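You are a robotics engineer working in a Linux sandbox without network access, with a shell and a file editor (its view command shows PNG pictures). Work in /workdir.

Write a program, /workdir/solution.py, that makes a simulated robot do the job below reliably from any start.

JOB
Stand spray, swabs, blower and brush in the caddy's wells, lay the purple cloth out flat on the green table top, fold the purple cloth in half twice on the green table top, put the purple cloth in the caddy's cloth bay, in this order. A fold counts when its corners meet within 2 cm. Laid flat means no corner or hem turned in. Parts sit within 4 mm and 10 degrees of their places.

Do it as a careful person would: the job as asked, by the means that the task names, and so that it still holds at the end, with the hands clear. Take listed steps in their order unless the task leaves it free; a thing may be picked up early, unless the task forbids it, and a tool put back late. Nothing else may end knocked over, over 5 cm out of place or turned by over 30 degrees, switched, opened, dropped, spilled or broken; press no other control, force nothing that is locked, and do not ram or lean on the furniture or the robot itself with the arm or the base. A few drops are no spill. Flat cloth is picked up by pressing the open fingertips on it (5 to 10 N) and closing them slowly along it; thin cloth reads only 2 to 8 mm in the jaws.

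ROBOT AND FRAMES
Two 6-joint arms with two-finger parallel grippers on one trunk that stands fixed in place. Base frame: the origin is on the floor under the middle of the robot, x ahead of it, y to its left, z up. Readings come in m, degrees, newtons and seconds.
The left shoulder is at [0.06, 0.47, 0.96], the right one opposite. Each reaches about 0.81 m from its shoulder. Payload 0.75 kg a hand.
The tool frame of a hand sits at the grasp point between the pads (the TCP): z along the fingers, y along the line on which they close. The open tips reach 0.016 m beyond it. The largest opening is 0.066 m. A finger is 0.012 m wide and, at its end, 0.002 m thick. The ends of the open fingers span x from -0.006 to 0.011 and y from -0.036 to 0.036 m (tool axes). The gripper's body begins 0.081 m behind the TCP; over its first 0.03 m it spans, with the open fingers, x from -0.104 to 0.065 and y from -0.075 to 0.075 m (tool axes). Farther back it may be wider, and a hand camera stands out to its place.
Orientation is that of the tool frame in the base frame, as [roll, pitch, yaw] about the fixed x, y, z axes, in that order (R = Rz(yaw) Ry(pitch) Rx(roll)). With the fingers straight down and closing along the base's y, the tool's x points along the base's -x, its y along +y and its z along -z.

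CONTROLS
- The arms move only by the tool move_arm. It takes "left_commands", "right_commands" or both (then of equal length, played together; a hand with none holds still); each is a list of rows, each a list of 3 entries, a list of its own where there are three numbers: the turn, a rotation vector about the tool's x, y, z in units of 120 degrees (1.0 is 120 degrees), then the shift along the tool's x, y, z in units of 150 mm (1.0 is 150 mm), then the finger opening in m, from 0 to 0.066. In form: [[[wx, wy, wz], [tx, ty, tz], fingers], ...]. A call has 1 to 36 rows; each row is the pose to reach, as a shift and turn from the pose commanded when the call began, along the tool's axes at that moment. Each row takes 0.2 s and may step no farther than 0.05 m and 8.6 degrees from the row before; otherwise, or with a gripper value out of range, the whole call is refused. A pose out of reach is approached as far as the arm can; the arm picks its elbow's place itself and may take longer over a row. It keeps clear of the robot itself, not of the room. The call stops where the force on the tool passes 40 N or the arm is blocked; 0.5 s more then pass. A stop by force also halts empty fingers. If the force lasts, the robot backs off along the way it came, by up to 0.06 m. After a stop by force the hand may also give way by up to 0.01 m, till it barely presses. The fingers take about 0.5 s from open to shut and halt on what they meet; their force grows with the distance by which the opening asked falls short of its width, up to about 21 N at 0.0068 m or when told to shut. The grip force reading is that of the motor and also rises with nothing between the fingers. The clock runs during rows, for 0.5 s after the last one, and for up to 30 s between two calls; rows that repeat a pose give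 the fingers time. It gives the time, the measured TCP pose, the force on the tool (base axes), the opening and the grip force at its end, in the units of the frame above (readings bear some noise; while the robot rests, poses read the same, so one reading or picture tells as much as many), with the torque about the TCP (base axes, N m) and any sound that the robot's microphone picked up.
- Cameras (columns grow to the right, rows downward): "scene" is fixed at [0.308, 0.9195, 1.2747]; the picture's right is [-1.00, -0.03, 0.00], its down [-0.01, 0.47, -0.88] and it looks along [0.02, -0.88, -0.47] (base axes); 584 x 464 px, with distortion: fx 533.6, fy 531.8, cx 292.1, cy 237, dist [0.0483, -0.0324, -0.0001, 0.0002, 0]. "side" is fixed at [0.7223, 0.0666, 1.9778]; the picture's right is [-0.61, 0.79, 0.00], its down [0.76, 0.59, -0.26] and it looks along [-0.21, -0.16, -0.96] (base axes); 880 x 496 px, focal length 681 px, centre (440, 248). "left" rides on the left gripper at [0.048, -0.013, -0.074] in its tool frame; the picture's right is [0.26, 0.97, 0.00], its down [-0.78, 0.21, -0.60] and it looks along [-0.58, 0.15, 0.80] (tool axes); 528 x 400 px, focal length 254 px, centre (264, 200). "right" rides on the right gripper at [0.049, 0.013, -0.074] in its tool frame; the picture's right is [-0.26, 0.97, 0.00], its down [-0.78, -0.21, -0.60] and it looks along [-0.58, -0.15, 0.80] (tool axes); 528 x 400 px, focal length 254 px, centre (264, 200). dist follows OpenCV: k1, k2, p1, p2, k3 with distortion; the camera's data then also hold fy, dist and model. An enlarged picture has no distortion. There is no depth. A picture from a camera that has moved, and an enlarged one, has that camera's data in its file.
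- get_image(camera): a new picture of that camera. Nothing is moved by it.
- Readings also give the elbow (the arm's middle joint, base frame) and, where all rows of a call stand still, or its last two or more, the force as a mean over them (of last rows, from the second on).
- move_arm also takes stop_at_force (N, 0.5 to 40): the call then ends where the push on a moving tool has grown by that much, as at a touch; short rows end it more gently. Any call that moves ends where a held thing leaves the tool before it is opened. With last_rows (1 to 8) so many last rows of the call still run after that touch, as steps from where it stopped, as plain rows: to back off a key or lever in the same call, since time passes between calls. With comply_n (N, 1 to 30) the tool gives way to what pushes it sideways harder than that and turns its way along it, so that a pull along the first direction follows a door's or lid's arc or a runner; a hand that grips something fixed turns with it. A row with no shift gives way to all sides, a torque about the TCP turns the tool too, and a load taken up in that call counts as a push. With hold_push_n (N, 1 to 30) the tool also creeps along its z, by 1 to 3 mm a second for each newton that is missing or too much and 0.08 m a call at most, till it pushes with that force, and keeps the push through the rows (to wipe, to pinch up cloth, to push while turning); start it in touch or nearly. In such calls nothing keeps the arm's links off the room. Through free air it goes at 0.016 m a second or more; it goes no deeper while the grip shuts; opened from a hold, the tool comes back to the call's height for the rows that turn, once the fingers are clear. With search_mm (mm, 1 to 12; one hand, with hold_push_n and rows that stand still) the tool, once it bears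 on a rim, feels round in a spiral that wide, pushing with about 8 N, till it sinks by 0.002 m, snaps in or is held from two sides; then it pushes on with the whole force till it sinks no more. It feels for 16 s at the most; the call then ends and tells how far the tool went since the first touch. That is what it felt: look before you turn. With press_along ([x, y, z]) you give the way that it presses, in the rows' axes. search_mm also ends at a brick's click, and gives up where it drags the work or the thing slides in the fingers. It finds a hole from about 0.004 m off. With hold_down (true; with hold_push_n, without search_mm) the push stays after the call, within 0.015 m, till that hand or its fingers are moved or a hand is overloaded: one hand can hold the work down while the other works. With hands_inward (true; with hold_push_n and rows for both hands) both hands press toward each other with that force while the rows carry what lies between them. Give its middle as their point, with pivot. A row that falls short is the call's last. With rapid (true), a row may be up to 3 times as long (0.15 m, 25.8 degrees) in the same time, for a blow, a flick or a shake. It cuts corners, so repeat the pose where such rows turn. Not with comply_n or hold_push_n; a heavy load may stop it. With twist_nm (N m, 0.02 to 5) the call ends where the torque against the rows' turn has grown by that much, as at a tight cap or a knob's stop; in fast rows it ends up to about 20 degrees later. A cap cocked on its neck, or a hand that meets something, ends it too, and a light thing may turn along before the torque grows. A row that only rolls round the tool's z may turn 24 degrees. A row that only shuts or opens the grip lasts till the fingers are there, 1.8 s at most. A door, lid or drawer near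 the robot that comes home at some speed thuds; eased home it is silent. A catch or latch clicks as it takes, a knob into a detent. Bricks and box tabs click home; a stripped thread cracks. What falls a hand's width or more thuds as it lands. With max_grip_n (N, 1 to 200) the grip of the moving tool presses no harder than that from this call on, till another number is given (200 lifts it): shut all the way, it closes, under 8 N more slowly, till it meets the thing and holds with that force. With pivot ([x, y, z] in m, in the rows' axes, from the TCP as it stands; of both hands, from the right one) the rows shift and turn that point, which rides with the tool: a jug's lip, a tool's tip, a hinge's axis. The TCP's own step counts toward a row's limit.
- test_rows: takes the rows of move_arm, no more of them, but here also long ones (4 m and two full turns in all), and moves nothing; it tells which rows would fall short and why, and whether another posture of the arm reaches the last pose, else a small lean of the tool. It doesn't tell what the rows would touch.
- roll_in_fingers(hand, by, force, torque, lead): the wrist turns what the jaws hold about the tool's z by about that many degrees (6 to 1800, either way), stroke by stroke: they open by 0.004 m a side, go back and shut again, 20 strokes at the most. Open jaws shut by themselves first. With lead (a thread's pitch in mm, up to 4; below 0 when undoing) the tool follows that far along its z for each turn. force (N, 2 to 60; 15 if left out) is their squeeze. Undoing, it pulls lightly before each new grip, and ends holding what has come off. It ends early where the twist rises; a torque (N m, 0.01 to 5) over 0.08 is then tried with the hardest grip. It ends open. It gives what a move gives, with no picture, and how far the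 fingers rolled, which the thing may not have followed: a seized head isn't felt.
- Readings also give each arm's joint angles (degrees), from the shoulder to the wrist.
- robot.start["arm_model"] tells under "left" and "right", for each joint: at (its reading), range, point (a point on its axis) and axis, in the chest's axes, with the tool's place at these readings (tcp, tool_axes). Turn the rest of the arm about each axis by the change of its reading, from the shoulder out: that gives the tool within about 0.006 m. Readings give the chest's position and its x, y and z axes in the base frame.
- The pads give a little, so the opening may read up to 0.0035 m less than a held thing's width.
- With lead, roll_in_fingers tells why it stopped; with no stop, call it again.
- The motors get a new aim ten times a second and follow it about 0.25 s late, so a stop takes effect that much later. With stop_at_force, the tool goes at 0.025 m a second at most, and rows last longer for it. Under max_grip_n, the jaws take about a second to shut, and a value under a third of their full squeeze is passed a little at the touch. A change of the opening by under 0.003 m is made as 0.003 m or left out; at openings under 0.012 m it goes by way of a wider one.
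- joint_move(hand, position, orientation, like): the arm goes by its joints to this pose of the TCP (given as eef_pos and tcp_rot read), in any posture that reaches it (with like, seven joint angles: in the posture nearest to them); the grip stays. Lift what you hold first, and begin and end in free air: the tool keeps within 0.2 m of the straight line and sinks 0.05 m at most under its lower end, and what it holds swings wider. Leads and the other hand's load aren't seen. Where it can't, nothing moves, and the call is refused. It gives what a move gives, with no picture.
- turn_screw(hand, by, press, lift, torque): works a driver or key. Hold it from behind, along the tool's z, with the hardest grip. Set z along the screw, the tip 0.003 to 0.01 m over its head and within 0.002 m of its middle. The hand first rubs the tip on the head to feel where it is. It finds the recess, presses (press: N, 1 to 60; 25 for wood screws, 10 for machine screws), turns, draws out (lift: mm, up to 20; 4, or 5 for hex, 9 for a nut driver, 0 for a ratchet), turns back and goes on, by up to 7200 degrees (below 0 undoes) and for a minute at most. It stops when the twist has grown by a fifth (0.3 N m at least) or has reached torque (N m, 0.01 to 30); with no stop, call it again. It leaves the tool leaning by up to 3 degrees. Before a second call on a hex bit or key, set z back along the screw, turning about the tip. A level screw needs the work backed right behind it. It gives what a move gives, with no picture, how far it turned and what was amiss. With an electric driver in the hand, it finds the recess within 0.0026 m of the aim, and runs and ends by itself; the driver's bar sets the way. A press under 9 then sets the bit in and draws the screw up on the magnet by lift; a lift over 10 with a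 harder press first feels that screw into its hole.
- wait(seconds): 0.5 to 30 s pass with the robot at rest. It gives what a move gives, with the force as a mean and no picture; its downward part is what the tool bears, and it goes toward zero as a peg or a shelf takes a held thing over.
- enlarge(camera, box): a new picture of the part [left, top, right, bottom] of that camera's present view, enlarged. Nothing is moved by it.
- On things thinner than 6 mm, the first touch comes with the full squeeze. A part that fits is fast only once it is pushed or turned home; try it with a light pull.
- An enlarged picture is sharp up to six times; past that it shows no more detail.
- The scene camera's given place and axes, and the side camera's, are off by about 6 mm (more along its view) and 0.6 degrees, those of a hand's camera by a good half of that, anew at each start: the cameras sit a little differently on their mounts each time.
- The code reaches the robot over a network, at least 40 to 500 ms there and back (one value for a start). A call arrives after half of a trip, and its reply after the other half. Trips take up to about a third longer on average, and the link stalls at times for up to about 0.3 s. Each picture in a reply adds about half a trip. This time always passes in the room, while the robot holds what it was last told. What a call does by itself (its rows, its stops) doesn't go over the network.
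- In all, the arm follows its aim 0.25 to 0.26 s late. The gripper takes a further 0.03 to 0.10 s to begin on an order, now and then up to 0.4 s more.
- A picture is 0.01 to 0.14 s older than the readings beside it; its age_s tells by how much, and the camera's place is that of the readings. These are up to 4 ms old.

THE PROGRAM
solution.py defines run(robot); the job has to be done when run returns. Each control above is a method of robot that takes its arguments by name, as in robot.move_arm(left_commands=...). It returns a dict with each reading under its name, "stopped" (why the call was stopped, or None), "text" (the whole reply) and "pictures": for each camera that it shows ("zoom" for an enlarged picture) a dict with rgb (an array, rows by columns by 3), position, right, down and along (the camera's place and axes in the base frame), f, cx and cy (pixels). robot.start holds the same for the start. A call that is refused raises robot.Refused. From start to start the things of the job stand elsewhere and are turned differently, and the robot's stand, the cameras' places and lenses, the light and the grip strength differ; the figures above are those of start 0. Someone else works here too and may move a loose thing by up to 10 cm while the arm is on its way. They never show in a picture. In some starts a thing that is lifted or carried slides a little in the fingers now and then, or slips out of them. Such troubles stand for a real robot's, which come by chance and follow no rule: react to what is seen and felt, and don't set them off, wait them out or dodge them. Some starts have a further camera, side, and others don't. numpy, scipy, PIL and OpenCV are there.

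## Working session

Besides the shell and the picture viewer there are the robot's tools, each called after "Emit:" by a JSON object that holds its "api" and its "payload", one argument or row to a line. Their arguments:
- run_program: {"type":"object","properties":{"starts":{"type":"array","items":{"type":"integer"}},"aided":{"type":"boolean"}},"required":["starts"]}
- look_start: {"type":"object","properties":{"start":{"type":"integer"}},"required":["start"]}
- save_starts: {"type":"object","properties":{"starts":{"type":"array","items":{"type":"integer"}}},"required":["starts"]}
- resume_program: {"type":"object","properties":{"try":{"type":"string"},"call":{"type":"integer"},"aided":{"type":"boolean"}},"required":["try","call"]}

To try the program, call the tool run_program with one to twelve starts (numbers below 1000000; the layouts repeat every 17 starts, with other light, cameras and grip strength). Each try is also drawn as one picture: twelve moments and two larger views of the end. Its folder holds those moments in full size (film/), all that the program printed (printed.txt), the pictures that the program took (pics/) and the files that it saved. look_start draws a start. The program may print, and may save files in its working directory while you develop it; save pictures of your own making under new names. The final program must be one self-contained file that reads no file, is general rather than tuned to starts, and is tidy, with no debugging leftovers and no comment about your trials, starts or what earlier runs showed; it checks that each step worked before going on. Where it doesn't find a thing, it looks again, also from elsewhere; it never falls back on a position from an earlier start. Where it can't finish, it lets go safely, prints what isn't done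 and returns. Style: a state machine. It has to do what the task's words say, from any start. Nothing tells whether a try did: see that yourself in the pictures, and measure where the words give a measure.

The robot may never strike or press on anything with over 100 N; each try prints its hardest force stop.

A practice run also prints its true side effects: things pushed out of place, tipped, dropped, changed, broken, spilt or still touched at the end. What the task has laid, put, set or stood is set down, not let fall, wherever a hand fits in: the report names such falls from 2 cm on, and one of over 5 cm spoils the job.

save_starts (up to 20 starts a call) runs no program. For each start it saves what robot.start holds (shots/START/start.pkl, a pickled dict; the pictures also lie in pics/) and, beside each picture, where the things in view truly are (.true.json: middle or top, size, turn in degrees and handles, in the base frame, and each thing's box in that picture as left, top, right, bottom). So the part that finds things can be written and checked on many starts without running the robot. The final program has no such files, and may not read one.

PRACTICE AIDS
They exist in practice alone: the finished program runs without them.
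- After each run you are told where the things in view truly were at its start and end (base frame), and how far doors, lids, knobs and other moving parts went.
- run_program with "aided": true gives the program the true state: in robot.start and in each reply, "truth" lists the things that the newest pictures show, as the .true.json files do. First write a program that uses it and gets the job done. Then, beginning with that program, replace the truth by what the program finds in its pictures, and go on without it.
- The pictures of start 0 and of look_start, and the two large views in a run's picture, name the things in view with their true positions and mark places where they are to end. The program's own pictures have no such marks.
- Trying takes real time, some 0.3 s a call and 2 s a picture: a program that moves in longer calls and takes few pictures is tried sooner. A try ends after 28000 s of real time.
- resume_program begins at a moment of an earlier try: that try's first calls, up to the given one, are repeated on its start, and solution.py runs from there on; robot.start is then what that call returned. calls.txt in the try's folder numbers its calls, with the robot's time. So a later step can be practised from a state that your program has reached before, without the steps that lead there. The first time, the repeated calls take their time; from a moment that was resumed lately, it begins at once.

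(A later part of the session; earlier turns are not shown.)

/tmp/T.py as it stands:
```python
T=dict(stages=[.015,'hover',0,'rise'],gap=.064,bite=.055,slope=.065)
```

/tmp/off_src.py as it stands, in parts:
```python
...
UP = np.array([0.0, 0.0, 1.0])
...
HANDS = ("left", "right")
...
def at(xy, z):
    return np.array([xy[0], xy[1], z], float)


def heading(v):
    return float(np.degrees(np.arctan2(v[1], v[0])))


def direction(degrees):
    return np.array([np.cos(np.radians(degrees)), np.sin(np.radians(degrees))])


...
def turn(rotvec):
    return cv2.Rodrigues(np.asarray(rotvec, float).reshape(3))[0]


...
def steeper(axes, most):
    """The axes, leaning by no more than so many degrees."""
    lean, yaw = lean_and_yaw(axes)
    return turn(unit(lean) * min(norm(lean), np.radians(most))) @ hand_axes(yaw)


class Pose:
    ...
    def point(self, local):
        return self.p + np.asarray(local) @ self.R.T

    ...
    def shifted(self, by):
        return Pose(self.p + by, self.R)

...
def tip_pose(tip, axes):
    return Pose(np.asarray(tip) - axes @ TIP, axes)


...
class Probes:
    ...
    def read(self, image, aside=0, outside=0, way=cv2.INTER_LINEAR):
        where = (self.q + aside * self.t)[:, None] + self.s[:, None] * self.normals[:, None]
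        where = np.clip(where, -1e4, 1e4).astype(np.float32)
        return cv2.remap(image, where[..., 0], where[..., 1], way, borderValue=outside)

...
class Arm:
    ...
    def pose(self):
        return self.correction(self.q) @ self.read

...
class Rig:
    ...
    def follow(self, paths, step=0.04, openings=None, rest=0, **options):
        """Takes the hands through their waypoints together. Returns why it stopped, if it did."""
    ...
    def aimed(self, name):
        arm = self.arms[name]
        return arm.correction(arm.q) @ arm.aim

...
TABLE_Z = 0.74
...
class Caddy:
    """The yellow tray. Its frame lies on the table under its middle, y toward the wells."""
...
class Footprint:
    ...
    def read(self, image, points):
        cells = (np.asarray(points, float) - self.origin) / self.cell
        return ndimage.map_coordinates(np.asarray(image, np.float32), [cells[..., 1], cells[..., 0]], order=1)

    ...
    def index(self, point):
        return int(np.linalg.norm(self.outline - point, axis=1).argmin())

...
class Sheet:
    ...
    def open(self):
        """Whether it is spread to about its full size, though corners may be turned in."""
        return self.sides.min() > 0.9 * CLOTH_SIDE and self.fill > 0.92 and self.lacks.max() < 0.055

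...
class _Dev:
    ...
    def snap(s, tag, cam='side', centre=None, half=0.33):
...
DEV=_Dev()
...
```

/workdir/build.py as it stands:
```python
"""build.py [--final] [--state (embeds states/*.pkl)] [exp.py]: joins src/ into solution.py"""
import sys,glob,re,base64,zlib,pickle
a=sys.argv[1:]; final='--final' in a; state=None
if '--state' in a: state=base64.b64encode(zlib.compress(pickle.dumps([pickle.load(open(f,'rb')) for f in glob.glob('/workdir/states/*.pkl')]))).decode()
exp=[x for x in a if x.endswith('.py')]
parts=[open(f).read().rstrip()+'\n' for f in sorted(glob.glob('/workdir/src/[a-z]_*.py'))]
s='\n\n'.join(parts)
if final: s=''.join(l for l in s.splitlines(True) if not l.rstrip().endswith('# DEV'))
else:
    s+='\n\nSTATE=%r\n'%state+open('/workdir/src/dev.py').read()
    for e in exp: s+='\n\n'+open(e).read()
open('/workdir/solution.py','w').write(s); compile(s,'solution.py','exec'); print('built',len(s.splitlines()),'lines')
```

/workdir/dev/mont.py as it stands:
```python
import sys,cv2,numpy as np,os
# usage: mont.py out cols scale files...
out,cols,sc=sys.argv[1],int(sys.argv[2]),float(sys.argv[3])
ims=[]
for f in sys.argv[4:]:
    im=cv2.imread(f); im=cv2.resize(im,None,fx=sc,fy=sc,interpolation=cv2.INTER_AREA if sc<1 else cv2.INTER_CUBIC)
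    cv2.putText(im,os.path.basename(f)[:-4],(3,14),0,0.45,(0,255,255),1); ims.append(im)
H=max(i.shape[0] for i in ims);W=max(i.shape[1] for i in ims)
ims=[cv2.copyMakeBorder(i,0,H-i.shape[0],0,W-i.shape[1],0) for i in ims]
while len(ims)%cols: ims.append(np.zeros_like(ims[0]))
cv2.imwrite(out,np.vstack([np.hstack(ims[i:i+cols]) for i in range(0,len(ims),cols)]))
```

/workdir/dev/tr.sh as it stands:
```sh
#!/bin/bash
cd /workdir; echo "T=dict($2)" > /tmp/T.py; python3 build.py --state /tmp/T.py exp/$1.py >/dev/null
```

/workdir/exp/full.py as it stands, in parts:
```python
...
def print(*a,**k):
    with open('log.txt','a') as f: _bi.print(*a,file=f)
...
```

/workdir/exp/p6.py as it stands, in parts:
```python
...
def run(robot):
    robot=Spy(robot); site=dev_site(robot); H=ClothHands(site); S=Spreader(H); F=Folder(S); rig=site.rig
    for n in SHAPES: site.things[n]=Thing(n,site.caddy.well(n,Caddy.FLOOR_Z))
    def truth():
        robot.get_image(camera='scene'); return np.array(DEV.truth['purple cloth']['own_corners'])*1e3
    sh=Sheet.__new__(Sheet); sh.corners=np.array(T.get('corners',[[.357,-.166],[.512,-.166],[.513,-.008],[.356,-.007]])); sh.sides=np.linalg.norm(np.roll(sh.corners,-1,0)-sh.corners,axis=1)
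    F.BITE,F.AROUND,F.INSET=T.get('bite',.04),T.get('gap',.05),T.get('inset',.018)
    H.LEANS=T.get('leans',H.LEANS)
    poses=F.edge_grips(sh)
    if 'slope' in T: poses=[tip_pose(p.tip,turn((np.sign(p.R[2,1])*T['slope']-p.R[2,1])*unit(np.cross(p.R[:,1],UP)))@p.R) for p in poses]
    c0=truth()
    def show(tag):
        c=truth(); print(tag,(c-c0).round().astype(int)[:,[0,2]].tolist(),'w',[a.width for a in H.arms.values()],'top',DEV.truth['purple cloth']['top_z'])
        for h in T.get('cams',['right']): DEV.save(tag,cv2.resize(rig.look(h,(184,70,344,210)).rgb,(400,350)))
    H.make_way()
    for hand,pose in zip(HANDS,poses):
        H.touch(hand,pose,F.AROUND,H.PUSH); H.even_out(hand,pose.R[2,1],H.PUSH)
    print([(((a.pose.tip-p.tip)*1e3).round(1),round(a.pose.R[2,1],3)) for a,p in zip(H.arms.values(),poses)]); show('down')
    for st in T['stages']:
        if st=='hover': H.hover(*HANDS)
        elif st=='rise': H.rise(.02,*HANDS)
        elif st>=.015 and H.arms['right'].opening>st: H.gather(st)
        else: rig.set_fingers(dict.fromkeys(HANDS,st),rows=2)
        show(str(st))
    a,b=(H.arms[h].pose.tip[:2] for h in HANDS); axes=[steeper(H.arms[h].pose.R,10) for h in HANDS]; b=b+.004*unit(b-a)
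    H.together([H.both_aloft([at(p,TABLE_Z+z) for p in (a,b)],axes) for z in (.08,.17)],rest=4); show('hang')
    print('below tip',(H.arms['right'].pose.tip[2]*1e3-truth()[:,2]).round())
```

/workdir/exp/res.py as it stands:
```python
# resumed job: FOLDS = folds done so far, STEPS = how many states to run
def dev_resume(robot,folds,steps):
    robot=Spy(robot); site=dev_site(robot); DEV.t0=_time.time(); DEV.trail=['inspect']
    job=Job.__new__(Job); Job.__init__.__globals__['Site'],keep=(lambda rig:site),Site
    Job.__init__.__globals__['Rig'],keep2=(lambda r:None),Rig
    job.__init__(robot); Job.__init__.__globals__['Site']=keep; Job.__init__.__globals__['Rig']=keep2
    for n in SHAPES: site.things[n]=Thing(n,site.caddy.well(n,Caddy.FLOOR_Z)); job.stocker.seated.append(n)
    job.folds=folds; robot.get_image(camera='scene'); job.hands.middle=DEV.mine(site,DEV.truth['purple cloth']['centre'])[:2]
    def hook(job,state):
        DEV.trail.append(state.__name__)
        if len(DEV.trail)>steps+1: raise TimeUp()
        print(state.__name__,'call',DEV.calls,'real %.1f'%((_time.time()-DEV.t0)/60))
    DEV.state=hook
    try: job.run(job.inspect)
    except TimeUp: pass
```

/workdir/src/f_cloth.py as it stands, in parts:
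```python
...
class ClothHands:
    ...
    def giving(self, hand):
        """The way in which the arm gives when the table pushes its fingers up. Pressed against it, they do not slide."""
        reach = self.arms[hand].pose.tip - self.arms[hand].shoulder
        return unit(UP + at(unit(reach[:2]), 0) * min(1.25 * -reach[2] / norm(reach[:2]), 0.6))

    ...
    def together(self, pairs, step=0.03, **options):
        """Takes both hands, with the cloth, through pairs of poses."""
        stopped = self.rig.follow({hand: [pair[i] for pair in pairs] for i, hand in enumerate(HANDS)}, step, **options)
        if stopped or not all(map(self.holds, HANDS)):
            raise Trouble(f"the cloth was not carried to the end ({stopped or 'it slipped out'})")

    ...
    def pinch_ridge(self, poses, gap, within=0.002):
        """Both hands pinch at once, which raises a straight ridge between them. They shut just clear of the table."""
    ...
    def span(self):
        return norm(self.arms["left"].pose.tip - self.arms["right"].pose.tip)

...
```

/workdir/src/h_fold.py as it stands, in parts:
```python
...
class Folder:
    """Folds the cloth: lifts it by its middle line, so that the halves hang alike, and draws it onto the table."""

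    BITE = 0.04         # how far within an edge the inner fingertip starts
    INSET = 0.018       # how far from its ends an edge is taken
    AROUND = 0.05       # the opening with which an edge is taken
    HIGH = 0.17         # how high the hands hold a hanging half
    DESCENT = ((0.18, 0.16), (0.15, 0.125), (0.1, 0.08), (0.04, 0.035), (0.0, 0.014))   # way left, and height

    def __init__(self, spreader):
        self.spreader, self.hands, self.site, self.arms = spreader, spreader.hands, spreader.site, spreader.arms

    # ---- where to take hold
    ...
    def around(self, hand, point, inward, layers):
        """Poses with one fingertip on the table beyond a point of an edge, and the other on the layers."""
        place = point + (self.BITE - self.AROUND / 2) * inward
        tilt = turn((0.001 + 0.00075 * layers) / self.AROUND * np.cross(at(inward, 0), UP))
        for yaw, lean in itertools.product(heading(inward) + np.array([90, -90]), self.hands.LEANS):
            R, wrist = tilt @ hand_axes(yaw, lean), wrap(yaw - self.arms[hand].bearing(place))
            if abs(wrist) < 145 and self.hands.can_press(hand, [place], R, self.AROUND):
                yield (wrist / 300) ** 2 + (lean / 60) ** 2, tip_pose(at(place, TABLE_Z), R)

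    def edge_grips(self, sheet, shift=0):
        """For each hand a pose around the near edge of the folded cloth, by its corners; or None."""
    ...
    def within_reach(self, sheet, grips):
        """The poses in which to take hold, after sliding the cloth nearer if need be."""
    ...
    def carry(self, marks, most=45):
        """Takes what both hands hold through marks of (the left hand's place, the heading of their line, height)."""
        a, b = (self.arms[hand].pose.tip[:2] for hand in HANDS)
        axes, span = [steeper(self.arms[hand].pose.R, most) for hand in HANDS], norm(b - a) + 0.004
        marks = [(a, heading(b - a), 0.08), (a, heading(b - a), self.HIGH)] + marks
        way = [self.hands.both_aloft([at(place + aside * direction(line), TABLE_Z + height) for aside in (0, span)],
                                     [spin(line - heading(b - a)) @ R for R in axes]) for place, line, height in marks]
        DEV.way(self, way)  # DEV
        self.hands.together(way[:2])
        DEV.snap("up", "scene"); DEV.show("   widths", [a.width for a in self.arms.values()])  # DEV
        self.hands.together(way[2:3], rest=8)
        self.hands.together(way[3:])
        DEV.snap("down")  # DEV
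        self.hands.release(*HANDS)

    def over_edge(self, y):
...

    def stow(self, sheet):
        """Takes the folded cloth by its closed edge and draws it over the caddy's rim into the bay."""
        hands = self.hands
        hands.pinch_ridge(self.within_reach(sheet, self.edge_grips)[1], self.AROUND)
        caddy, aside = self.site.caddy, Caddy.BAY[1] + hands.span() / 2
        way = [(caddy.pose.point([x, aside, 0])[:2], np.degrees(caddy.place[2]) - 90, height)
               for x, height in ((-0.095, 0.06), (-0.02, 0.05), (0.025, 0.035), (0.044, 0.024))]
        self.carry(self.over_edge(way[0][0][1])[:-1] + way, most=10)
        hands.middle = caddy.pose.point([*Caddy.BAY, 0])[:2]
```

View /workdir/dev/m.png

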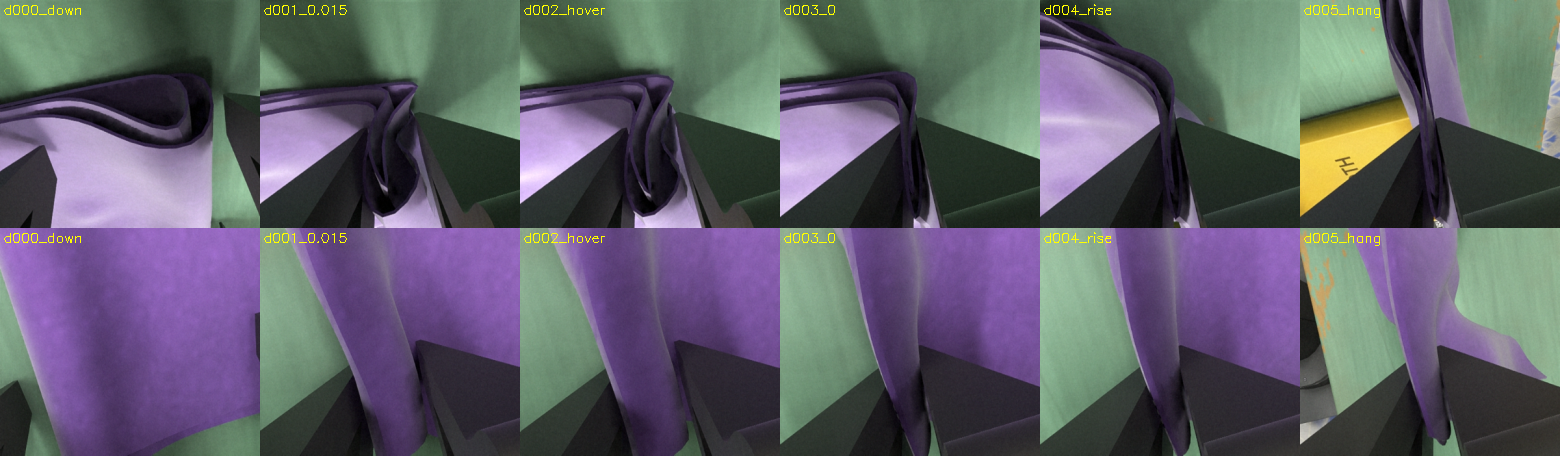

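```bash
cd /workdir
dev/tr.sh p6 "stages=[.015,'hover',0,'rise'],gap=.06,bite=.074,slope=0.,leans=(37,-37),inset=.018"
```

```text
(no output)
```

Emit:
{"api": "resume_program", "payload": {
  "try": "069_start11",
  "call": 293,
  "aided": true
}}

```text
start 11: the program crashed; ended at 520 s after 1 calls; force stops 0; side effects: none; picture: runs/073_start11/film.png
truly, at the start (base frame, m): blue spray bottle middle [0.338, 0.325, 0.79], turned -48.0 degrees; white swab pot middle [0.332, 0.181, 0.777], turned 66.0 degrees; red dust blower middle [0.379, -0.07, 0.794], turned -85.0 degrees; dusting brush middle [0.318, 0.401, 0.793], turned 159.0 degrees; purple cloth middle [0.555, -0.207, 0.755], its own corners [[0.555, -0.087, 0.741], [0.498, -0.162, 0.741], [0.531, -0.348, 0.745], [0.63, -0.185, 0.741]], 26% lying open; green table top top [0.536, -0.108, 0.74], turned 90.0 degrees; caddy's cloth bay top [0.5, 0.126, 0.744], turned -90.0 degrees; yellow cleaning caddy middle [0.5, 0.19, 0.753], turned -90.0 degrees
truly, at the end (base frame, m): blue spray bottle middle [0.578, 0.324, 0.794], turned -112.0 degrees; white swab pot middle [0.528, 0.324, 0.781], turned 91.0 degrees; red dust blower middle [0.471, 0.324, 0.798], turned -46.0 degrees; dusting brush middle [0.422, 0.324, 0.797], turned 151.0 degrees; purple cloth middle [0.434, -0.093, 0.743], its own corners [[0.51, -0.168, 0.742], [0.497, -0.169, 0.741], [0.512, -0.166, 0.741], [0.497, -0.166, 0.754]], 26% lying open; green table top top [0.536, -0.108, 0.74], turned 90.0 degrees; caddy's cloth bay top [0.501, 0.125, 0.744], turned -90.0 degrees; yellow cleaning caddy middle [0.501, 0.19, 0.753], turned -90.0 degrees
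Traceback (most recent call last):
  File "solution.py", line 2792, in run
    if 'slope' in T: poses=[tip_pose(p.tip,turn((np.sign(p.R[2,1])*T['slope']-p.R[2,1])*unit(np.cross(p.R[:,1],UP)))@p.R) for p in poses]
                                                                                                                                   ^^^^^
TypeError: 'NoneType' object is not iterable
```

```bash
cd /workdir; python3 dev/mont.py dev/m.png 6 0.65 runs/073*/d0*
```

```text
[ WARN:0@0.009] global loadsave.cpp:275 findDecoder imread_('runs/073*/d0*'): can't open/read file: check file path/integrity
Traceback (most recent call last):
  File "/workdir/dev/mont.py", line 6, in <module>
    im=cv2.imread(f); im=cv2.resize(im,None,fx=sc,fy=sc,interpolation=cv2.INTER_AREA if sc<1 else cv2.INTER_CUBIC)
                         ~~~~~~~~~~^^^^^^^^^^^^^^^^^^^^^^^^^^^^^^^^^^^^^^^^^^^^^^^^^^^^^^^^^^^^^^^^^^^^^^^^^^^^^^^
cv2.error: OpenCV(4.12.0) /io/opencv/modules/imgproc/src/resize.cpp:4208: error: (-215:Assertion failed) !ssize.empty() in function 'resize'
```

View /workdir/dev/m.png

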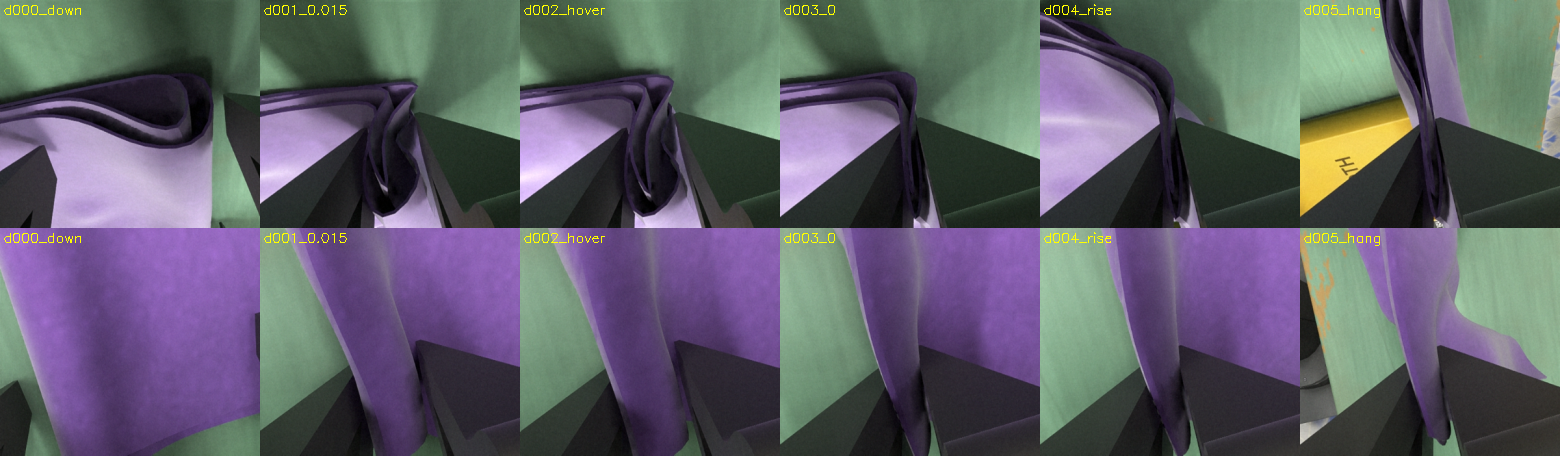

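```bash
cd /workdir && dev/tr.sh p6 "stages=[.015,'hover',0,'rise'],gap=.06,bite=.074,slope=0.,leans=(30,-30),inset=.018"
```

```text
(no output)
```

Emit:
{"api": "resume_program", "payload": {
  "try": "069_start11",
  "call": 293,
  "aided": true
}}

```text
start 11: the program ran to its end; ended at 558 s after 33 calls; force stops 0; side effects: cc cloth is still touched; picture: runs/074_start11/film.png
truly, at the start (base frame, m): blue spray bottle middle [0.338, 0.325, 0.79], turned -48.0 degrees; white swab pot middle [0.332, 0.181, 0.777], turned 66.0 degrees; red dust blower middle [0.379, -0.07, 0.794], turned -85.0 degrees; dusting brush middle [0.318, 0.401, 0.793], turned 159.0 degrees; purple cloth middle [0.555, -0.207, 0.755], its own corners [[0.555, -0.087, 0.741], [0.498, -0.162, 0.741], [0.531, -0.348, 0.745], [0.63, -0.185, 0.741]], 26% lying open; green table top top [0.536, -0.108, 0.74], turned 90.0 degrees; caddy's cloth bay top [0.5, 0.126, 0.744], turned -90.0 degrees; yellow cleaning caddy middle [0.5, 0.19, 0.753], turned -90.0 degrees
truly, at the end (base frame, m): blue spray bottle middle [0.578, 0.324, 0.794], turned -112.0 degrees; white swab pot middle [0.528, 0.324, 0.781], turned 91.0 degrees; red dust blower middle [0.471, 0.324, 0.798], turned -46.0 degrees; dusting brush middle [0.422, 0.324, 0.797], turned 151.0 degrees; purple cloth middle [0.401, -0.088, 0.866], its own corners [[0.406, -0.161, 0.816], [0.407, -0.14, 0.793], [0.416, -0.09, 0.741], [0.425, -0.164, 0.831]], 10% lying open; green table top top [0.536, -0.108, 0.74], turned 90.0 degrees; caddy's cloth bay top [0.501, 0.125, 0.744], turned -90.0 degrees; yellow cleaning caddy middle [0.501, 0.19, 0.753], turned -90.0 degrees
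[(array([ 2.3, -2.1,  7.4]), np.float64(0.0)), (array([0.3, 1.5, 7.2]), np.float64(-0.003))]
down [[-1, 0], [0, 1], [0, 0], [-1, 0]] w [0.0601, 0.0597] top 0.762
   !! move_arm stopped in row 6 (right hand): the held thing left the tool; the commanded pose is now the measured one []
        cut short at [0.0154, 0.0135] [array([ 1.9, -1.7,  0.3]), array([-0.5, -0.1,  2.5])]
0.015 [[-17, -1], [-8, 0], [-8, 0], [-18, -1]] w [0.0154, 0.0138] top 0.769
      hover [-0.9  1.9 -0.1] [-1.1 -1.3  0.3]
      hover [-1.2  2.8  0.1] [-1.3 -1.7  0.6]
      hover [-1.4  2.6  1.4] [-1.7 -1.9  1. ]
      hover [-1.   2.4  2.5] [-1.  -1.9  1.8]
hover [[-16, -1], [-7, 0], [-8, 0], [-17, 0]] w [0.0153, 0.0133] top 0.77
0 [[-18, 0], [-8, 1], [-8, 0], [-18, 0]] w [0.0027, 0.01] top 0.774
rise [[-22, 1], [-9, 1], [-8, 0], [-22, 0]] w [0.0027, 0.01] top 0.781
hang [[-104, 74], [-89, 51], [-95, 0], [-72, 77]] w [0.0027, 0.01] top 0.928
below tip [ 93. 116. 168.  78.]
```

```bash
cd /workdir && grep -n "HALF\|BAY\|FLOOR_Z\|RIM" src/b_caddy.py | head; grep -n "def hand_skin" -A22 src/*.py | cut -c1-170; cat dev/t_fold.py; sed -n '/def allows/,/^$/p;/def travel/,/^$/p;/def move/,/^$/p;/def use/,/^$/p;/def park/,/^$/p' src/c_survey.py
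```

```text
37:    HALF = (0.105, 0.17)
38:    RIM_Z, INSERT_Z, FLOOR_Z = 0.026, 0.022, 0.004
43:    BAY, BAY_HALF = (0.0, -0.064), 0.101
55:        outside = np.linalg.norm(np.maximum(abs(local) - [*self.HALF, self.RIM_Z], 0), axis=1)
56:        wall = (self.BAY_HALF - abs(local[:, :2] - self.BAY)).min(1)
57:        inside = np.minimum(local[:, 2] - self.FLOOR_Z, np.hypot(wall, np.maximum(local[:, 2] - self.RIM_Z, 0)))
72:            inside = (abs(u) < cls.HALF[0]) & (abs(v) < cls.HALF[1])
73:            around = (abs(u) < cls.HALF[0] + 0.03) & (abs(v) < cls.HALF[1] + 0.03)
74:            dark = (abs(u) < cls.HALF[0] - cls.WALL) & (v > cls.DIVIDER_Y) & (v < cls.HALF[1] - cls.WALL)
86:        p, n = rounded_outline(*self.HALF, 0.012, step)
src/c_survey.py:12:def hand_skin(opening):
src/c_survey.py-13-    """Points all over the fingers and the lower side of a gripper, tool frame."""
src/c_survey.py-14-    back = np.linspace(0, 0.097, 9)
src/c_survey.py-15-    fingers = [np.c_[x, side * y, 0.016 - back] for side in (-1, 1)
src/c_survey.py-16-               for x in (-0.006 - 0.15 * back, 0.011 + 0.15 * back)
src/c_survey.py-17-               for y in (opening / 2 + 0 * back, opening / 2 + 0.003 + 0.36 * back)]
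src/c_survey.py-18-    rail = [(x, y, -0.081) for x in np.linspace(-0.04, 0.03, 5) for y in np.linspace(-0.075, 0.075, 11)]
src/c_survey.py-19-    bracket = [(x, y, -0.081) for x in np.linspace(-0.104, -0.055, 4) for y in np.linspace(-0.03, 0.03, 5)]
src/c_survey.py-20-    camera = [(x, y, -0.068) for x in (0.04, 0.055, 0.068) for y in np.linspace(-0.036, 0.036, 5)]
src/c_survey.py-21-    return np.concatenate(fingers + [rail, bracket, camera, HAND_BODY])
src/c_survey.py-22-
src/c_survey.py-23-
src/c_survey.py-24-class Site:
src/c_survey.py-25-    """What is known of the place, and the free moves within it."""
src/c_survey.py-26-
src/c_survey.py-27-    SAFE_Z = TABLE_Z + 0.19
src/c_survey.py-28-    STAND_X, STAND_Z = 0.18, 0.833      # the front and the top of the plate that the arms stand on
src/c_survey.py-29-
src/c_survey.py-30-    def __init__(self, rig):
src/c_survey.py-31-        self.rig, self.arms = rig, rig.arms
src/c_survey.py-32-        self.caddy = self.table = None
src/c_survey.py-33-        self.plain = {hand: View(rig.start["pictures"][hand]) for hand in HANDS}
src/c_survey.py-34-        self.fingers = {}
import sys; sys.path.insert(0,'/workdir/dev')
from t_spread import *
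def rect(o,w,h,ang=0):
    s=Sheet.__new__(Sheet); c=o+np.array([w/2,-h/2]); R=spin(ang)[:2,:2]
    s.corners=c+np.array([[w,h],[-w,h],[-w,-h],[w,-h]])/2@R.T
    s.outline=np.concatenate([np.linspace(s.corners[k],s.corners[(k+1)%4],50) for k in range(4)]); s.misfit=0; s.sides=np.linalg.norm(np.roll(s.corners,-1,0)-s.corners,axis=1)
    s.moved_onto=lambda cloth,by,edge: rect(o+by,w,h,ang); return s
for k in map(int,sys.argv[2:]):
    site=layout(k); fake(site,False); H=ClothHands(site); S=Spreader(H); F=Folder(S); F.far_corner=lambda g,a:g; DEV.ways=1; H.scan=lambda **k:None; H.middle=np.zeros(2)
    print('==== layout',k,site.table.low,site.caddy.place); t=time.time(); x0=max(S.edge,.25)
    for c,step,sh in (('1',F.fold_once,rect(np.array([x0+.015,S.wall-.026]),.31,.31)),('2',F.fold_again,rect(np.array([x0+.022,S.wall-.025]),.31,.155)),('3',F.stow,rect(np.array([x0+.035,S.wall-.026]),.157,.157))):
        if c not in sys.argv[1]: continue
        site.park('left'); site.park('right'); print('--',step.__name__)
        try: step(sh)
        except Trouble as e: print('TROUBLE',e)
    print('cpu %.1f'%(time.time()-t))
    def allows(self, hand, *poses, opening=OPEN, margin=3.0):
        return all(self.clear_of_walls(pose) and self.clear_of_stand(pose, opening)
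                   and self.arms[hand].reaches(pose, margin) for pose in poses)

    def move(self, hand, *poses, **options):
        stopped = self.rig.go(hand, *poses, **options)
        if stopped:
            raise Trouble(f"the {hand} hand was stopped on its way ({stopped})")
        arm = self.arms[hand]
        if norm(arm.read.p - arm.aim.p) > 0.035:
            arm.aim = arm.read
            raise Trouble(f"the {hand} hand did not get where it was sent")

    def travel(self, hand, pose, opening=None, height=SAFE_Z, step=0.045):
        """Goes to the pose, by way of a safe height."""
        arm, here = self.arms[hand], self.rig.aimed(hand)
        way = []
        if norm(here.tip[:2] - pose.tip[:2]) > 0.03:
            for end in (here, pose):
                if end.tip[2] < height - 0.01:
                    way.append(arm.drawn_in(end.shifted(UP * (height - end.tip[2]))))
        self.move(hand, *way, pose, opening=opening, step=step)

    def park(self, hand):
        tip = [0.33, 0.44 * np.sign(self.arms[hand].shoulder[1]), TABLE_Z + 0.3]
        if norm(self.arms[hand].pose.tip - tip) > 0.03:
            self.travel(hand, tip_pose(tip, hand_axes(0)), opening=OPEN)

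    def use(self, hand):
        """Gets the other hand out of this one's way."""
        self.park("left" if hand == "right" else "right")
```

```bash
cd /workdir && python3 - <<'E'
p='src/h_fold.py'; s=open(p).read()
s=s.replace("marks = [(a, heading(b - a), 0.08), (a, heading(b - a), self.HIGH)] + marks","marks = [(a, heading(b - a), 0.08), (a, heading(b - a), marks[0][2])] + marks")
s=s.replace('''                yield (wrist / 300) ** 2 + (lean / 60) ** 2, tip_pose(at(place, TABLE_Z), R)

    def edge_grips''','''                best = 0.55 if hand == "right" else -0.3
                yield (wrist / 300) ** 2 + (R[:2, 2] @ direction(heading(inward) + 90) - best) ** 2 * 4, tip_pose(at(place, TABLE_Z), R)

    def edge_grips''')
i=s.index('    def stow(self, sheet):')
s=s[:i]+'''    def stow(self, sheet):
        """Takes the folded cloth by its closed edge, sets its open edge down in the bay and lays it back from there."""
        hands = self.hands
        hands.pinch_ridge(self.within_reach(sheet, self.edge_grips)[1], self.AROUND)
        caddy, aside = self.site.caddy, Caddy.BAY[1] + hands.span() / 2
        way = [(caddy.pose.point([x, aside, 0])[:2], np.degrees(caddy.place[2]) - 90, height)
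               for x, height in ((0.055, 0.2), (0.057, 0.11), (0.03, 0.09), (-0.005, 0.065), (-0.03, 0.04), (-0.043, 0.022))]
        self.carry(way)
        hands.middle = caddy.pose.point([*Caddy.BAY, 0])[:2]
'''
s=s.replace('''        self.hands.together(way[2:3], rest=8)
        self.hands.together(way[3:])
''','''        self.hands.together(way[2:3], rest=8)
        DEV.snap("over", "scene")  # DEV
        self.hands.together(way[3:4], step=0.02); DEV.snap("touch", "scene")  # DEV
        self.hands.together(way[4:], step=0.02)
''').replace('DEV.snap("down")  # DEV','DEV.snap("down", "scene")  # DEV')
open(p,'w').write(s)
E
python3 build.py exp/full.py; python3 dev/t_fold.py 23 0 3 8 14 2>&1 | cut -c1-150 | grep -v "miss\|hover\|^   *(" | head -90
```

```text
built 2804 lines
==== layout 0 [ 0.328 -0.648] [ 0.5544  0.1884 -0.0004]
-- fold_again
   ridge (array([ 0.7, -1.1,  9.5]), 'yaw -91 lean 20 slope 0.050', array([-0.4,  0.1,  0.6])) (array([ 1.2,  1.2, 12.1]), 'yaw 91 lean 43 slope -0.05
      [372 -25  50] y -91 l 20  [ 372 -144   50] y  91 l 43  
      [347 -25 110] y -91 l 20  [ 347 -144  110] y  91 l 43  
      [327 -25 115] y -91 l 20  [ 327 -144  115] y  91 l 43  
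      [377 -25 115] y -91 l 20  [ 377 -144  115] y  91 l 43  
   corner [ 0.532  -0.1616] [0.175 0.   ] [0.0025, 0.0025]
      [423 -25  92] y -91 l 20  [ 423 -144   92] y  91 l 43  
      [458 -25  60] y -91 l 20  [ 458 -144   60] y  91 l 43  
      [481 -25  29] y -91 l 20  [ 481 -144   29] y  91 l 43  
      [492 -25  12] y -91 l 24  [ 492 -144   12] y  91 l 43  
   placed [ 0.2  0.  -0.1] [-0. -0. -0.]
-- stow
   ridge (array([ 0.7, -1.1,  9.6]), 'yaw -91 lean 20 slope 0.080', array([-0.4,  0.1,  0.6])) (array([ 1.2,  1.2, 11.5]), 'yaw 92 lean 37 slope -0.08
      [388 -31  80] y -91 l 25  [ 390 -145   80] y  91 l 42  
      [388 -31 200] y -91 l 25  [ 390 -145  200] y  91 l 42  
      [609 180 200] y -92 l 23  [609  65 200] y  98 l 65  
      [611 180 110] y -92 l 20  [611  65 116] y  99 l 68  
      [584 180  90] y -92 l 20  [584  65  90] y  96 l 58  
      [549 180  65] y -92 l 20  [549  65  65] y  93 l 47  
      [524 180  40] y -92 l 20  [524  65  40] y  92 l 44  
      [511 180  22] y -92 l 20  [511  65  22] y  91 l 41  
   widths [0.0025, 0.0025]
cpu 1.0
==== layout 3 [ 0.276 -0.644] [ 0.4977  0.1925 -0.001 ]
-- fold_again
   ridge (array([ 0.7, -1.3,  9.5]), 'yaw -91 lean 20 slope 0.050', array([0.2, 0.2, 1. ])) (array([ 1.1,  1.4, 12. ]), 'yaw 91 lean 43 slope -0.050',
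      [320 -21  50] y -91 l 20  [ 320 -140   50] y  91 l 43  
      [295 -21 110] y -91 l 20  [ 295 -140  110] y  91 l 43  
      [275 -21 115] y -91 l 20  [ 275 -140  115] y  91 l 43  
      [325 -21 115] y -91 l 20  [ 325 -140  115] y  91 l 43  
   corner [ 0.48   -0.1576] [0.175 0.   ] [0.0025, 0.0025]
      [371 -21  92] y -91 l 20  [ 371 -140   92] y  91 l 43  
      [406 -21  60] y -91 l 20  [ 406 -140   60] y  91 l 43  
      [429 -21  29] y -91 l 20  [ 429 -140   29] y  91 l 43  
      [440 -21  12] y -91 l 20  [ 440 -140   12] y  91 l 43  
   placed [-0.  0. -0.] [ 0.  -0.1 -0.1]
-- stow
   ridge (array([ 0.7, -1.2,  9.5]), 'yaw -91 lean 20 slope 0.080', array([0.2, 0.2, 1. ])) (array([ 1.1,  1.4, 11.4]), 'yaw 92 lean 37 slope -0.080',
      [336 -27  80] y -91 l 25  [ 338 -141   80] y  91 l 42  
      [336 -27 200] y -91 l 25  [ 338 -141  200] y  91 l 42  
      [553 183 200] y -92 l 20  [553  70 200] y  94 l 51  
      [555 183 110] y -92 l 20  [555  70 110] y  93 l 47  
      [528 183  90] y -92 l 25  [528  70  90] y  91 l 46  
      [493 183  65] y -92 l 25  [493  70  65] y  90 l 42  
      [468 183  40] y -92 l 25  [468  70  40] y  90 l 42  
      [455 183  22] y -92 l 25  [455  70  22] y  90 l 42  
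   widths [0.0025, 0.0025]
cpu 1.0
==== layout 8 [ 0.32  -0.704] [0.5479 0.1485 0.0417]
-- fold_again
   ridge (array([ 0.7, -1.1,  9.6]), 'yaw -91 lean 20 slope 0.050', array([-0.5, -0.5, -0.2])) (array([ 1.3,  1.2, 12. ]), 'yaw 91 lean 43 slope -0.05
      [364 -69  50] y -91 l 20  [ 364 -188   50] y  91 l 43  
      [339 -69 110] y -91 l 20  [ 339 -188  110] y  91 l 43  
      [319 -69 115] y -91 l 20  [ 319 -188  115] y  91 l 43  
      [369 -69 115] y -91 l 20  [ 369 -188  115] y  91 l 43  
   corner [ 0.524  -0.2057] [0.175 0.   ] [0.0025, 0.0025]
      [415 -69  92] y -91 l 20  [ 415 -188   92] y  91 l 43  
      [450 -69  60] y -91 l 24  [ 450 -188   60] y  91 l 43  
      [473 -69  29] y -91 l 27  [ 473 -188   29] y  91 l 43  
      [484 -69  12] y -92 l 31  [ 484 -188   12] y  91 l 43  
   placed [ 0.3  0.6 -0.8] [-0. -0. -0.]
-- stow
   ridge (array([ 0.7, -1.1,  9.6]), 'yaw -91 lean 20 slope 0.080', array([-0.5, -0.5, -0.2])) (array([ 1.3,  1.2, 11.4]), 'yaw 92 lean 37 slope -0.08
      [380 -75  80] y -91 l 25  [ 383 -189   80] y  91 l 42  
      [380 -75 200] y -91 l 25  [ 383 -189  200] y  91 l 42  
      [603 142 200] y -90 l 23  [608  28 200] y  98 l 57  
      [605 142 110] y -90 l 20  [610  28 110] y  98 l 57  
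      [578 141  90] y -90 l 20  [583  27  90] y  95 l 47  
      [543 140  65] y -90 l 20  [548  25  65] y  93 l 40  
      [518 139  40] y -90 l 25  [523  24  40] y  92 l 42  
      [505 138  22] y -90 l 25  [510  23  22] y  92 l 42  
   widths [0.0025, 0.0025]
cpu 1.1
==== layout 14 [ 0.178 -0.648] [0.4035 0.1904 0.0035]
-- fold_again
   ridge (array([ 0.6, -1.3,  9.5]), 'yaw -91 lean 20 slope 0.050', array([ 0.7, -0.4,  0.3])) (array([ 1.1,  1.5, 12. ]), 'yaw 91 lean 43 slope -0.05
      [287 -23  50] y -91 l 20  [ 287 -142   50] y  91 l 43  
      [262 -23 110] y -91 l 20  [ 262 -142  110] y  91 l 43  
      [242 -23 115] y -91 l 20  [ 242 -142  115] y  91 l 43  
      [292 -23 115] y -91 l 20  [ 292 -142  115] y  91 l 43  
   corner [ 0.447 -0.16 ] [0.175 0.   ] [0.0025, 0.0025]
      [338 -23  92] y -91 l 20  [ 338 -142   92] y  91 l 43  
      [373 -23  60] y -91 l 20  [ 373 -142   60] y  91 l 43  
      [396 -23  29] y -91 l 20  [ 396 -142   29] y  91 l 43  
      [407 -23  12] y -91 l 20  [ 407 -142   12] y  91 l 43  
   placed [-0.  0. -0.] [ 0. -0. -0.]
-- stow
   ridge (array([ 0.6, -1.3,  9.5]), 'yaw -91 lean 20 slope 0.080', array([ 0.7, -0.4,  0.3])) (array([ 1.1,  1.5, 11.4]), 'yaw 92 lean 37 slope -0.08
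```

```bash
cd /workdir && sed -i 's/best = 0.55 if hand/best = 0.6 if hand/; s/INSET = 0.018 /INSET = 0.016 /' src/h_fold.py && echo 'def run(robot): dev_resume(robot,2,3)' > exp/r2.py && python3 build.py --state exp/res.py exp/r2.py
```

```text
built 2799 lines
```

Emit:
{"api": "resume_program", "payload": {
  "try": "069_start11",
  "call": 293,
  "aided": true
}}

```text
start 11: the program ran to its end; ended at 608 s after 48 calls; force stops 0; side effects: none; picture: runs/075_start11/film.png
truly, at the start (base frame, m): blue spray bottle middle [0.338, 0.325, 0.79], turned -48.0 degrees; white swab pot middle [0.332, 0.181, 0.777], turned 66.0 degrees; red dust blower middle [0.379, -0.07, 0.794], turned -85.0 degrees; dusting brush middle [0.318, 0.401, 0.793], turned 159.0 degrees; purple cloth middle [0.555, -0.207, 0.755], its own corners [[0.555, -0.087, 0.741], [0.498, -0.162, 0.741], [0.531, -0.348, 0.745], [0.63, -0.185, 0.741]], 26% lying open; green table top top [0.536, -0.108, 0.74], turned 90.0 degrees; caddy's cloth bay top [0.5, 0.126, 0.744], turned -90.0 degrees; yellow cleaning caddy middle [0.5, 0.19, 0.753], turned -90.0 degrees
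truly, at the end (base frame, m): blue spray bottle middle [0.578, 0.324, 0.794], turned -112.0 degrees; white swab pot middle [0.528, 0.324, 0.781], turned 91.0 degrees; red dust blower middle [0.471, 0.324, 0.798], turned -46.0 degrees; dusting brush middle [0.422, 0.324, 0.797], turned 151.0 degrees; purple cloth middle [0.497, 0.121, 0.75], its own corners [[0.575, 0.054, 0.745], [0.569, 0.056, 0.745], [0.556, 0.055, 0.745], [0.561, 0.046, 0.758]], 22% lying open; green table top top [0.536, -0.108, 0.74], turned 90.0 degrees; caddy's cloth bay top [0.501, 0.125, 0.744], turned -90.0 degrees; yellow cleaning caddy middle [0.501, 0.19, 0.753], turned -90.0 degrees
inspect call 2 real 0.0
   scan d000 area 0.26  open 0.26 [[508, -165, 2], [495, -166, 1], [510, -163, 1], [495, -163, 14]]
     sheet [160, 159, 156, 155] fill 1.01 lacks [2, 3, 4, 3] raised [4, 1, 4, 1] at [358, -166] pairs [3, 13, 13, 15, 18, 20]
stow call 9 real 0.3
      miss left [-2.   0.5 -1.6] 0.010
      miss left [ 2.4 -2.7  2.5] -0.008
      miss left [ 0.9 -1.2  2. ] -0.007
      miss right [ 3.4 -0.3  1.8] 0.006
      miss right [2.4 2.4 1.1] 0.006
      miss right [-0.1  0.3  0.5] -0.002
   ridge (array([ 1.4, -1.9,  6.5]), 'yaw -91 lean 20 slope 0.081', array([-0.9,  3.1, 11.3])) (array([2. , 1. , 7.1]), 'yaw 92 lean 37 slope -0.083', array([-3.1, -2.5, 10. ]))
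  snap 1 ridge [[0.495, -0.172, 0.743], [0.482, -0.174, 0.741], [0.498, -0.174, 0.741], [0.479, -0.173, 0.753]] 0.23 0.767 {}
      hover [0.1 2.7 1.9] [-0.6 -0.4  0.6]
      hover [0.2 2.6 1.9] [-0.9 -0.9  0.5]
      hover [0.4 2.5 2. ] [-0.7 -0.9  1.1]
      hover [0.6 2.4 2. ] [0.5 0.1 3.7]
         (array([-1. , -1.6,  7.5]), 0.0149, array([-4.4,  6.9,  0.4])) (array([ 3.7,  1.8, 10.9]), 0.0132, array([-1.7,  0.3, -6.1]))
         (array([ 0.4, -2.9,  8.3]), 0.0072, array([ 1.3, -1.5,  3.3])) (array([ 5.3,  3. , 12.8]), 0.0029, array([ 1.3,  1. , -1.1]))
  snap 2 ridge [[0.501, -0.167, 0.743], [0.49, -0.171, 0.742], [0.505, -0.17, 0.741], [0.479, -0.172, 0.753]] 0.23 0.775 {}
  snap 3 up [[0.382, -0.165, 0.805], [0.38, -0.167, 0.803], [0.372, -0.161, 0.783], [0.395, -0.175, 0.833]] 0.05 0.959 {}
   widths [0.0027, 0.0029]
  snap 4 over [[0.562, 0.052, 0.814], [0.561, 0.048, 0.815], [0.551, 0.058, 0.792], [0.58, 0.043, 0.844]] 0.06 0.967 {}
  snap 5 touch [[0.566, 0.059, 0.745], [0.563, 0.056, 0.745], [0.552, 0.06, 0.745], [0.588, 0.045, 0.754]] 0.11 0.883 {}
  snap 6 down [[0.575, 0.054, 0.745], [0.569, 0.056, 0.745], [0.555, 0.055, 0.745], [0.56, 0.044, 0.76]] 0.19 0.783 {}
check_bay call 40 real 5.5
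   scan d007 area 0.23  open 0.22 [[573, 57, 5], [567, 59, 5], [554, 58, 5], [559, 49, 18]]
     sheet [167, 125, 153, 148] fill 1.00 lacks [15, 0, 1, 4] raised [2, 2, 2, 2] at [429, 49] pairs [6, 13, 17, 18, 19, 21]
   in bay [-0.0694 -0.0861] [0.0736 0.0796]
```

```bash
cd /workdir; python3 dev/mont.py dev/m.png 5 0.6 runs/075*/d00[3-9]*
```

```text
(no output)
```

View /workdir/dev/m.png

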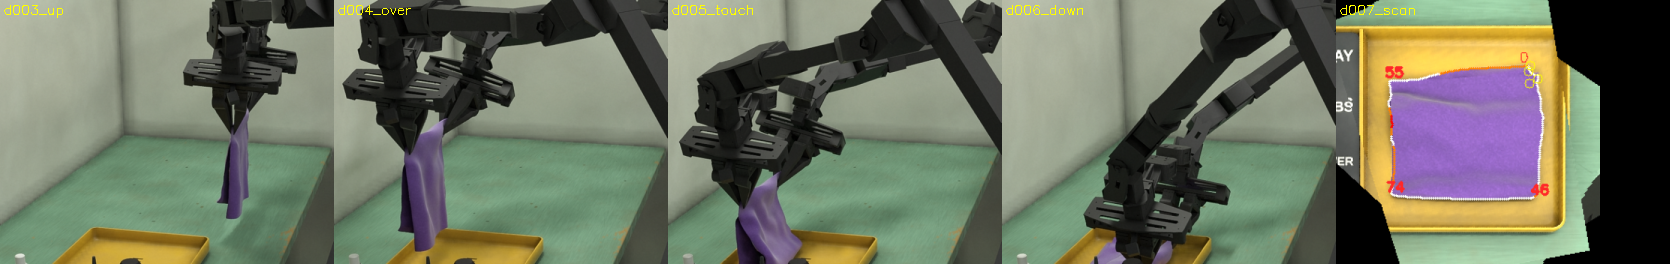

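```bash
cd /workdir && ls runs/075*/pics | tail -8; python3 dev/mont.py dev/m.png 3 0.7 $(ls runs/075*/pics/*zoom*.png | tail -3)
```

```text
384_left.json
384_left.png
385_zoom.json
385_zoom.png
387_zoom.json
387_zoom.png
389_zoom.json
389_zoom.png
```

View /workdir/dev/m.png

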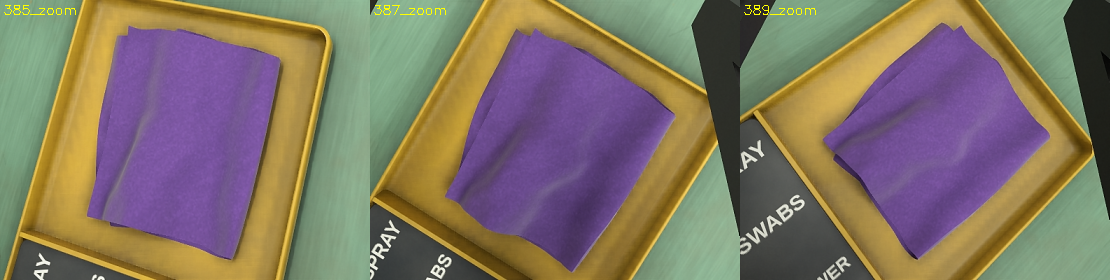

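```bash
cd /workdir
python3 - <<'E'
p='exp/p6.py'; s=open(p).read()
s=s.replace('''        elif st=='rise':''','''        elif st=='roll':
            inward=np.array([1.,0,0]); Q=turn(np.radians(T['roll'])*np.cross(-UP,inward)); way={}
            for h,a in H.arms.items():
                A=rig.aimed(h).shifted(.008*H.giving(h)); outer=A.tip-inward*a.opening/2
                way[h]=[tip_pose(outer+Q@(A.tip-outer)+T.get('scoop',0)*inward,Q@A.R)]
            print(rig.follow(way),[((a.pose.tip-p.tip)*1e3).round(1) for a,p in zip(H.arms.values(),poses)],[a.force for a in H.arms.values()])
        elif st=='shut':
            print(rig.follow({h:[rig.aimed(h).shifted(-Q@inward*a.opening/2+.003*UP)] for h,a in H.arms.items()},step=.004,openings=dict.fromkeys(HANDS,0.)))
        elif st=='rise':''')
s=s.replace("axes=[steeper(H.arms[h].pose.R,10) for h in HANDS]","axes=[p.R for p in poses]")
open(p,'w').write(s)
E
dev/tr.sh p6 "stages=[.018,'roll','shut','rise'],inset=.016,roll=35,scoop=.005"
```

```text
(no output)
```

Emit:
{"api": "resume_program", "payload": {
  "try": "069_start11",
  "call": 293,
  "aided": true
}}

```text
start 11: the program crashed; ended at 555 s after 19 calls; force stops 0; side effects: cc cloth is still touched; picture: runs/076_start11/film.png
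truly, at the start (base frame, m): blue spray bottle middle [0.338, 0.325, 0.79], turned -48.0 degrees; white swab pot middle [0.332, 0.181, 0.777], turned 66.0 degrees; red dust blower middle [0.379, -0.07, 0.794], turned -85.0 degrees; dusting brush middle [0.318, 0.401, 0.793], turned 159.0 degrees; purple cloth middle [0.555, -0.207, 0.755], its own corners [[0.555, -0.087, 0.741], [0.498, -0.162, 0.741], [0.531, -0.348, 0.745], [0.63, -0.185, 0.741]], 26% lying open; green table top top [0.536, -0.108, 0.74], turned 90.0 degrees; caddy's cloth bay top [0.5, 0.126, 0.744], turned -90.0 degrees; yellow cleaning caddy middle [0.5, 0.19, 0.753], turned -90.0 degrees
truly, at the end (base frame, m): blue spray bottle middle [0.578, 0.324, 0.794], turned -112.0 degrees; white swab pot middle [0.528, 0.324, 0.781], turned 91.0 degrees; red dust blower middle [0.471, 0.324, 0.798], turned -46.0 degrees; dusting brush middle [0.422, 0.324, 0.797], turned 151.0 degrees; purple cloth middle [0.426, -0.095, 0.744], its own corners [[0.498, -0.17, 0.743], [0.486, -0.172, 0.741], [0.501, -0.171, 0.741], [0.479, -0.173, 0.753]], 24% lying open; green table top top [0.536, -0.108, 0.74], turned 90.0 degrees; caddy's cloth bay top [0.501, 0.125, 0.744], turned -90.0 degrees; yellow cleaning caddy middle [0.501, 0.19, 0.753], turned -90.0 degrees
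[(array([ 1.6, -0.2,  6.4]), np.float64(0.081)), (array([2.6, 1.5, 7.1]), np.float64(-0.08))]
down [[0, 0], [0, 0], [0, 0], [0, 0]] w [0.05, 0.0497] top 0.762
   !! move_arm stopped in row 3 (right hand): the held thing left the tool; the commanded pose is now the measured one []
        cut short at [0.0296, 0.0314] [array([-0.6,  2.3,  5.2]), array([0.6, 0.2, 1.9])]
0.018 [[-12, 1], [-11, 0], [-11, 0], [-18, -1]] w [0.0176, 0.0166] top 0.768
Traceback (most recent call last):
  File "solution.py", line 2811, in run
    print(rig.follow(way),[((a.pose.tip-p.tip)*1e3).round(1) for a,p in zip(H.arms.values(),poses)],[a.force for a in H.arms.values()])
          ~~~~~~~~~~^^^^^
  File "solution.py", line 375, in follow
    raise Trouble(f"the {name} hand's way leads out of its reach")
<run_path>.Trouble: the right hand's way leads out of its reach
```

```bash
cd /workdir; python3 dev/mont.py dev/m.png 6 0.65 runs/076*/d0*
```

```text
(no output)
```

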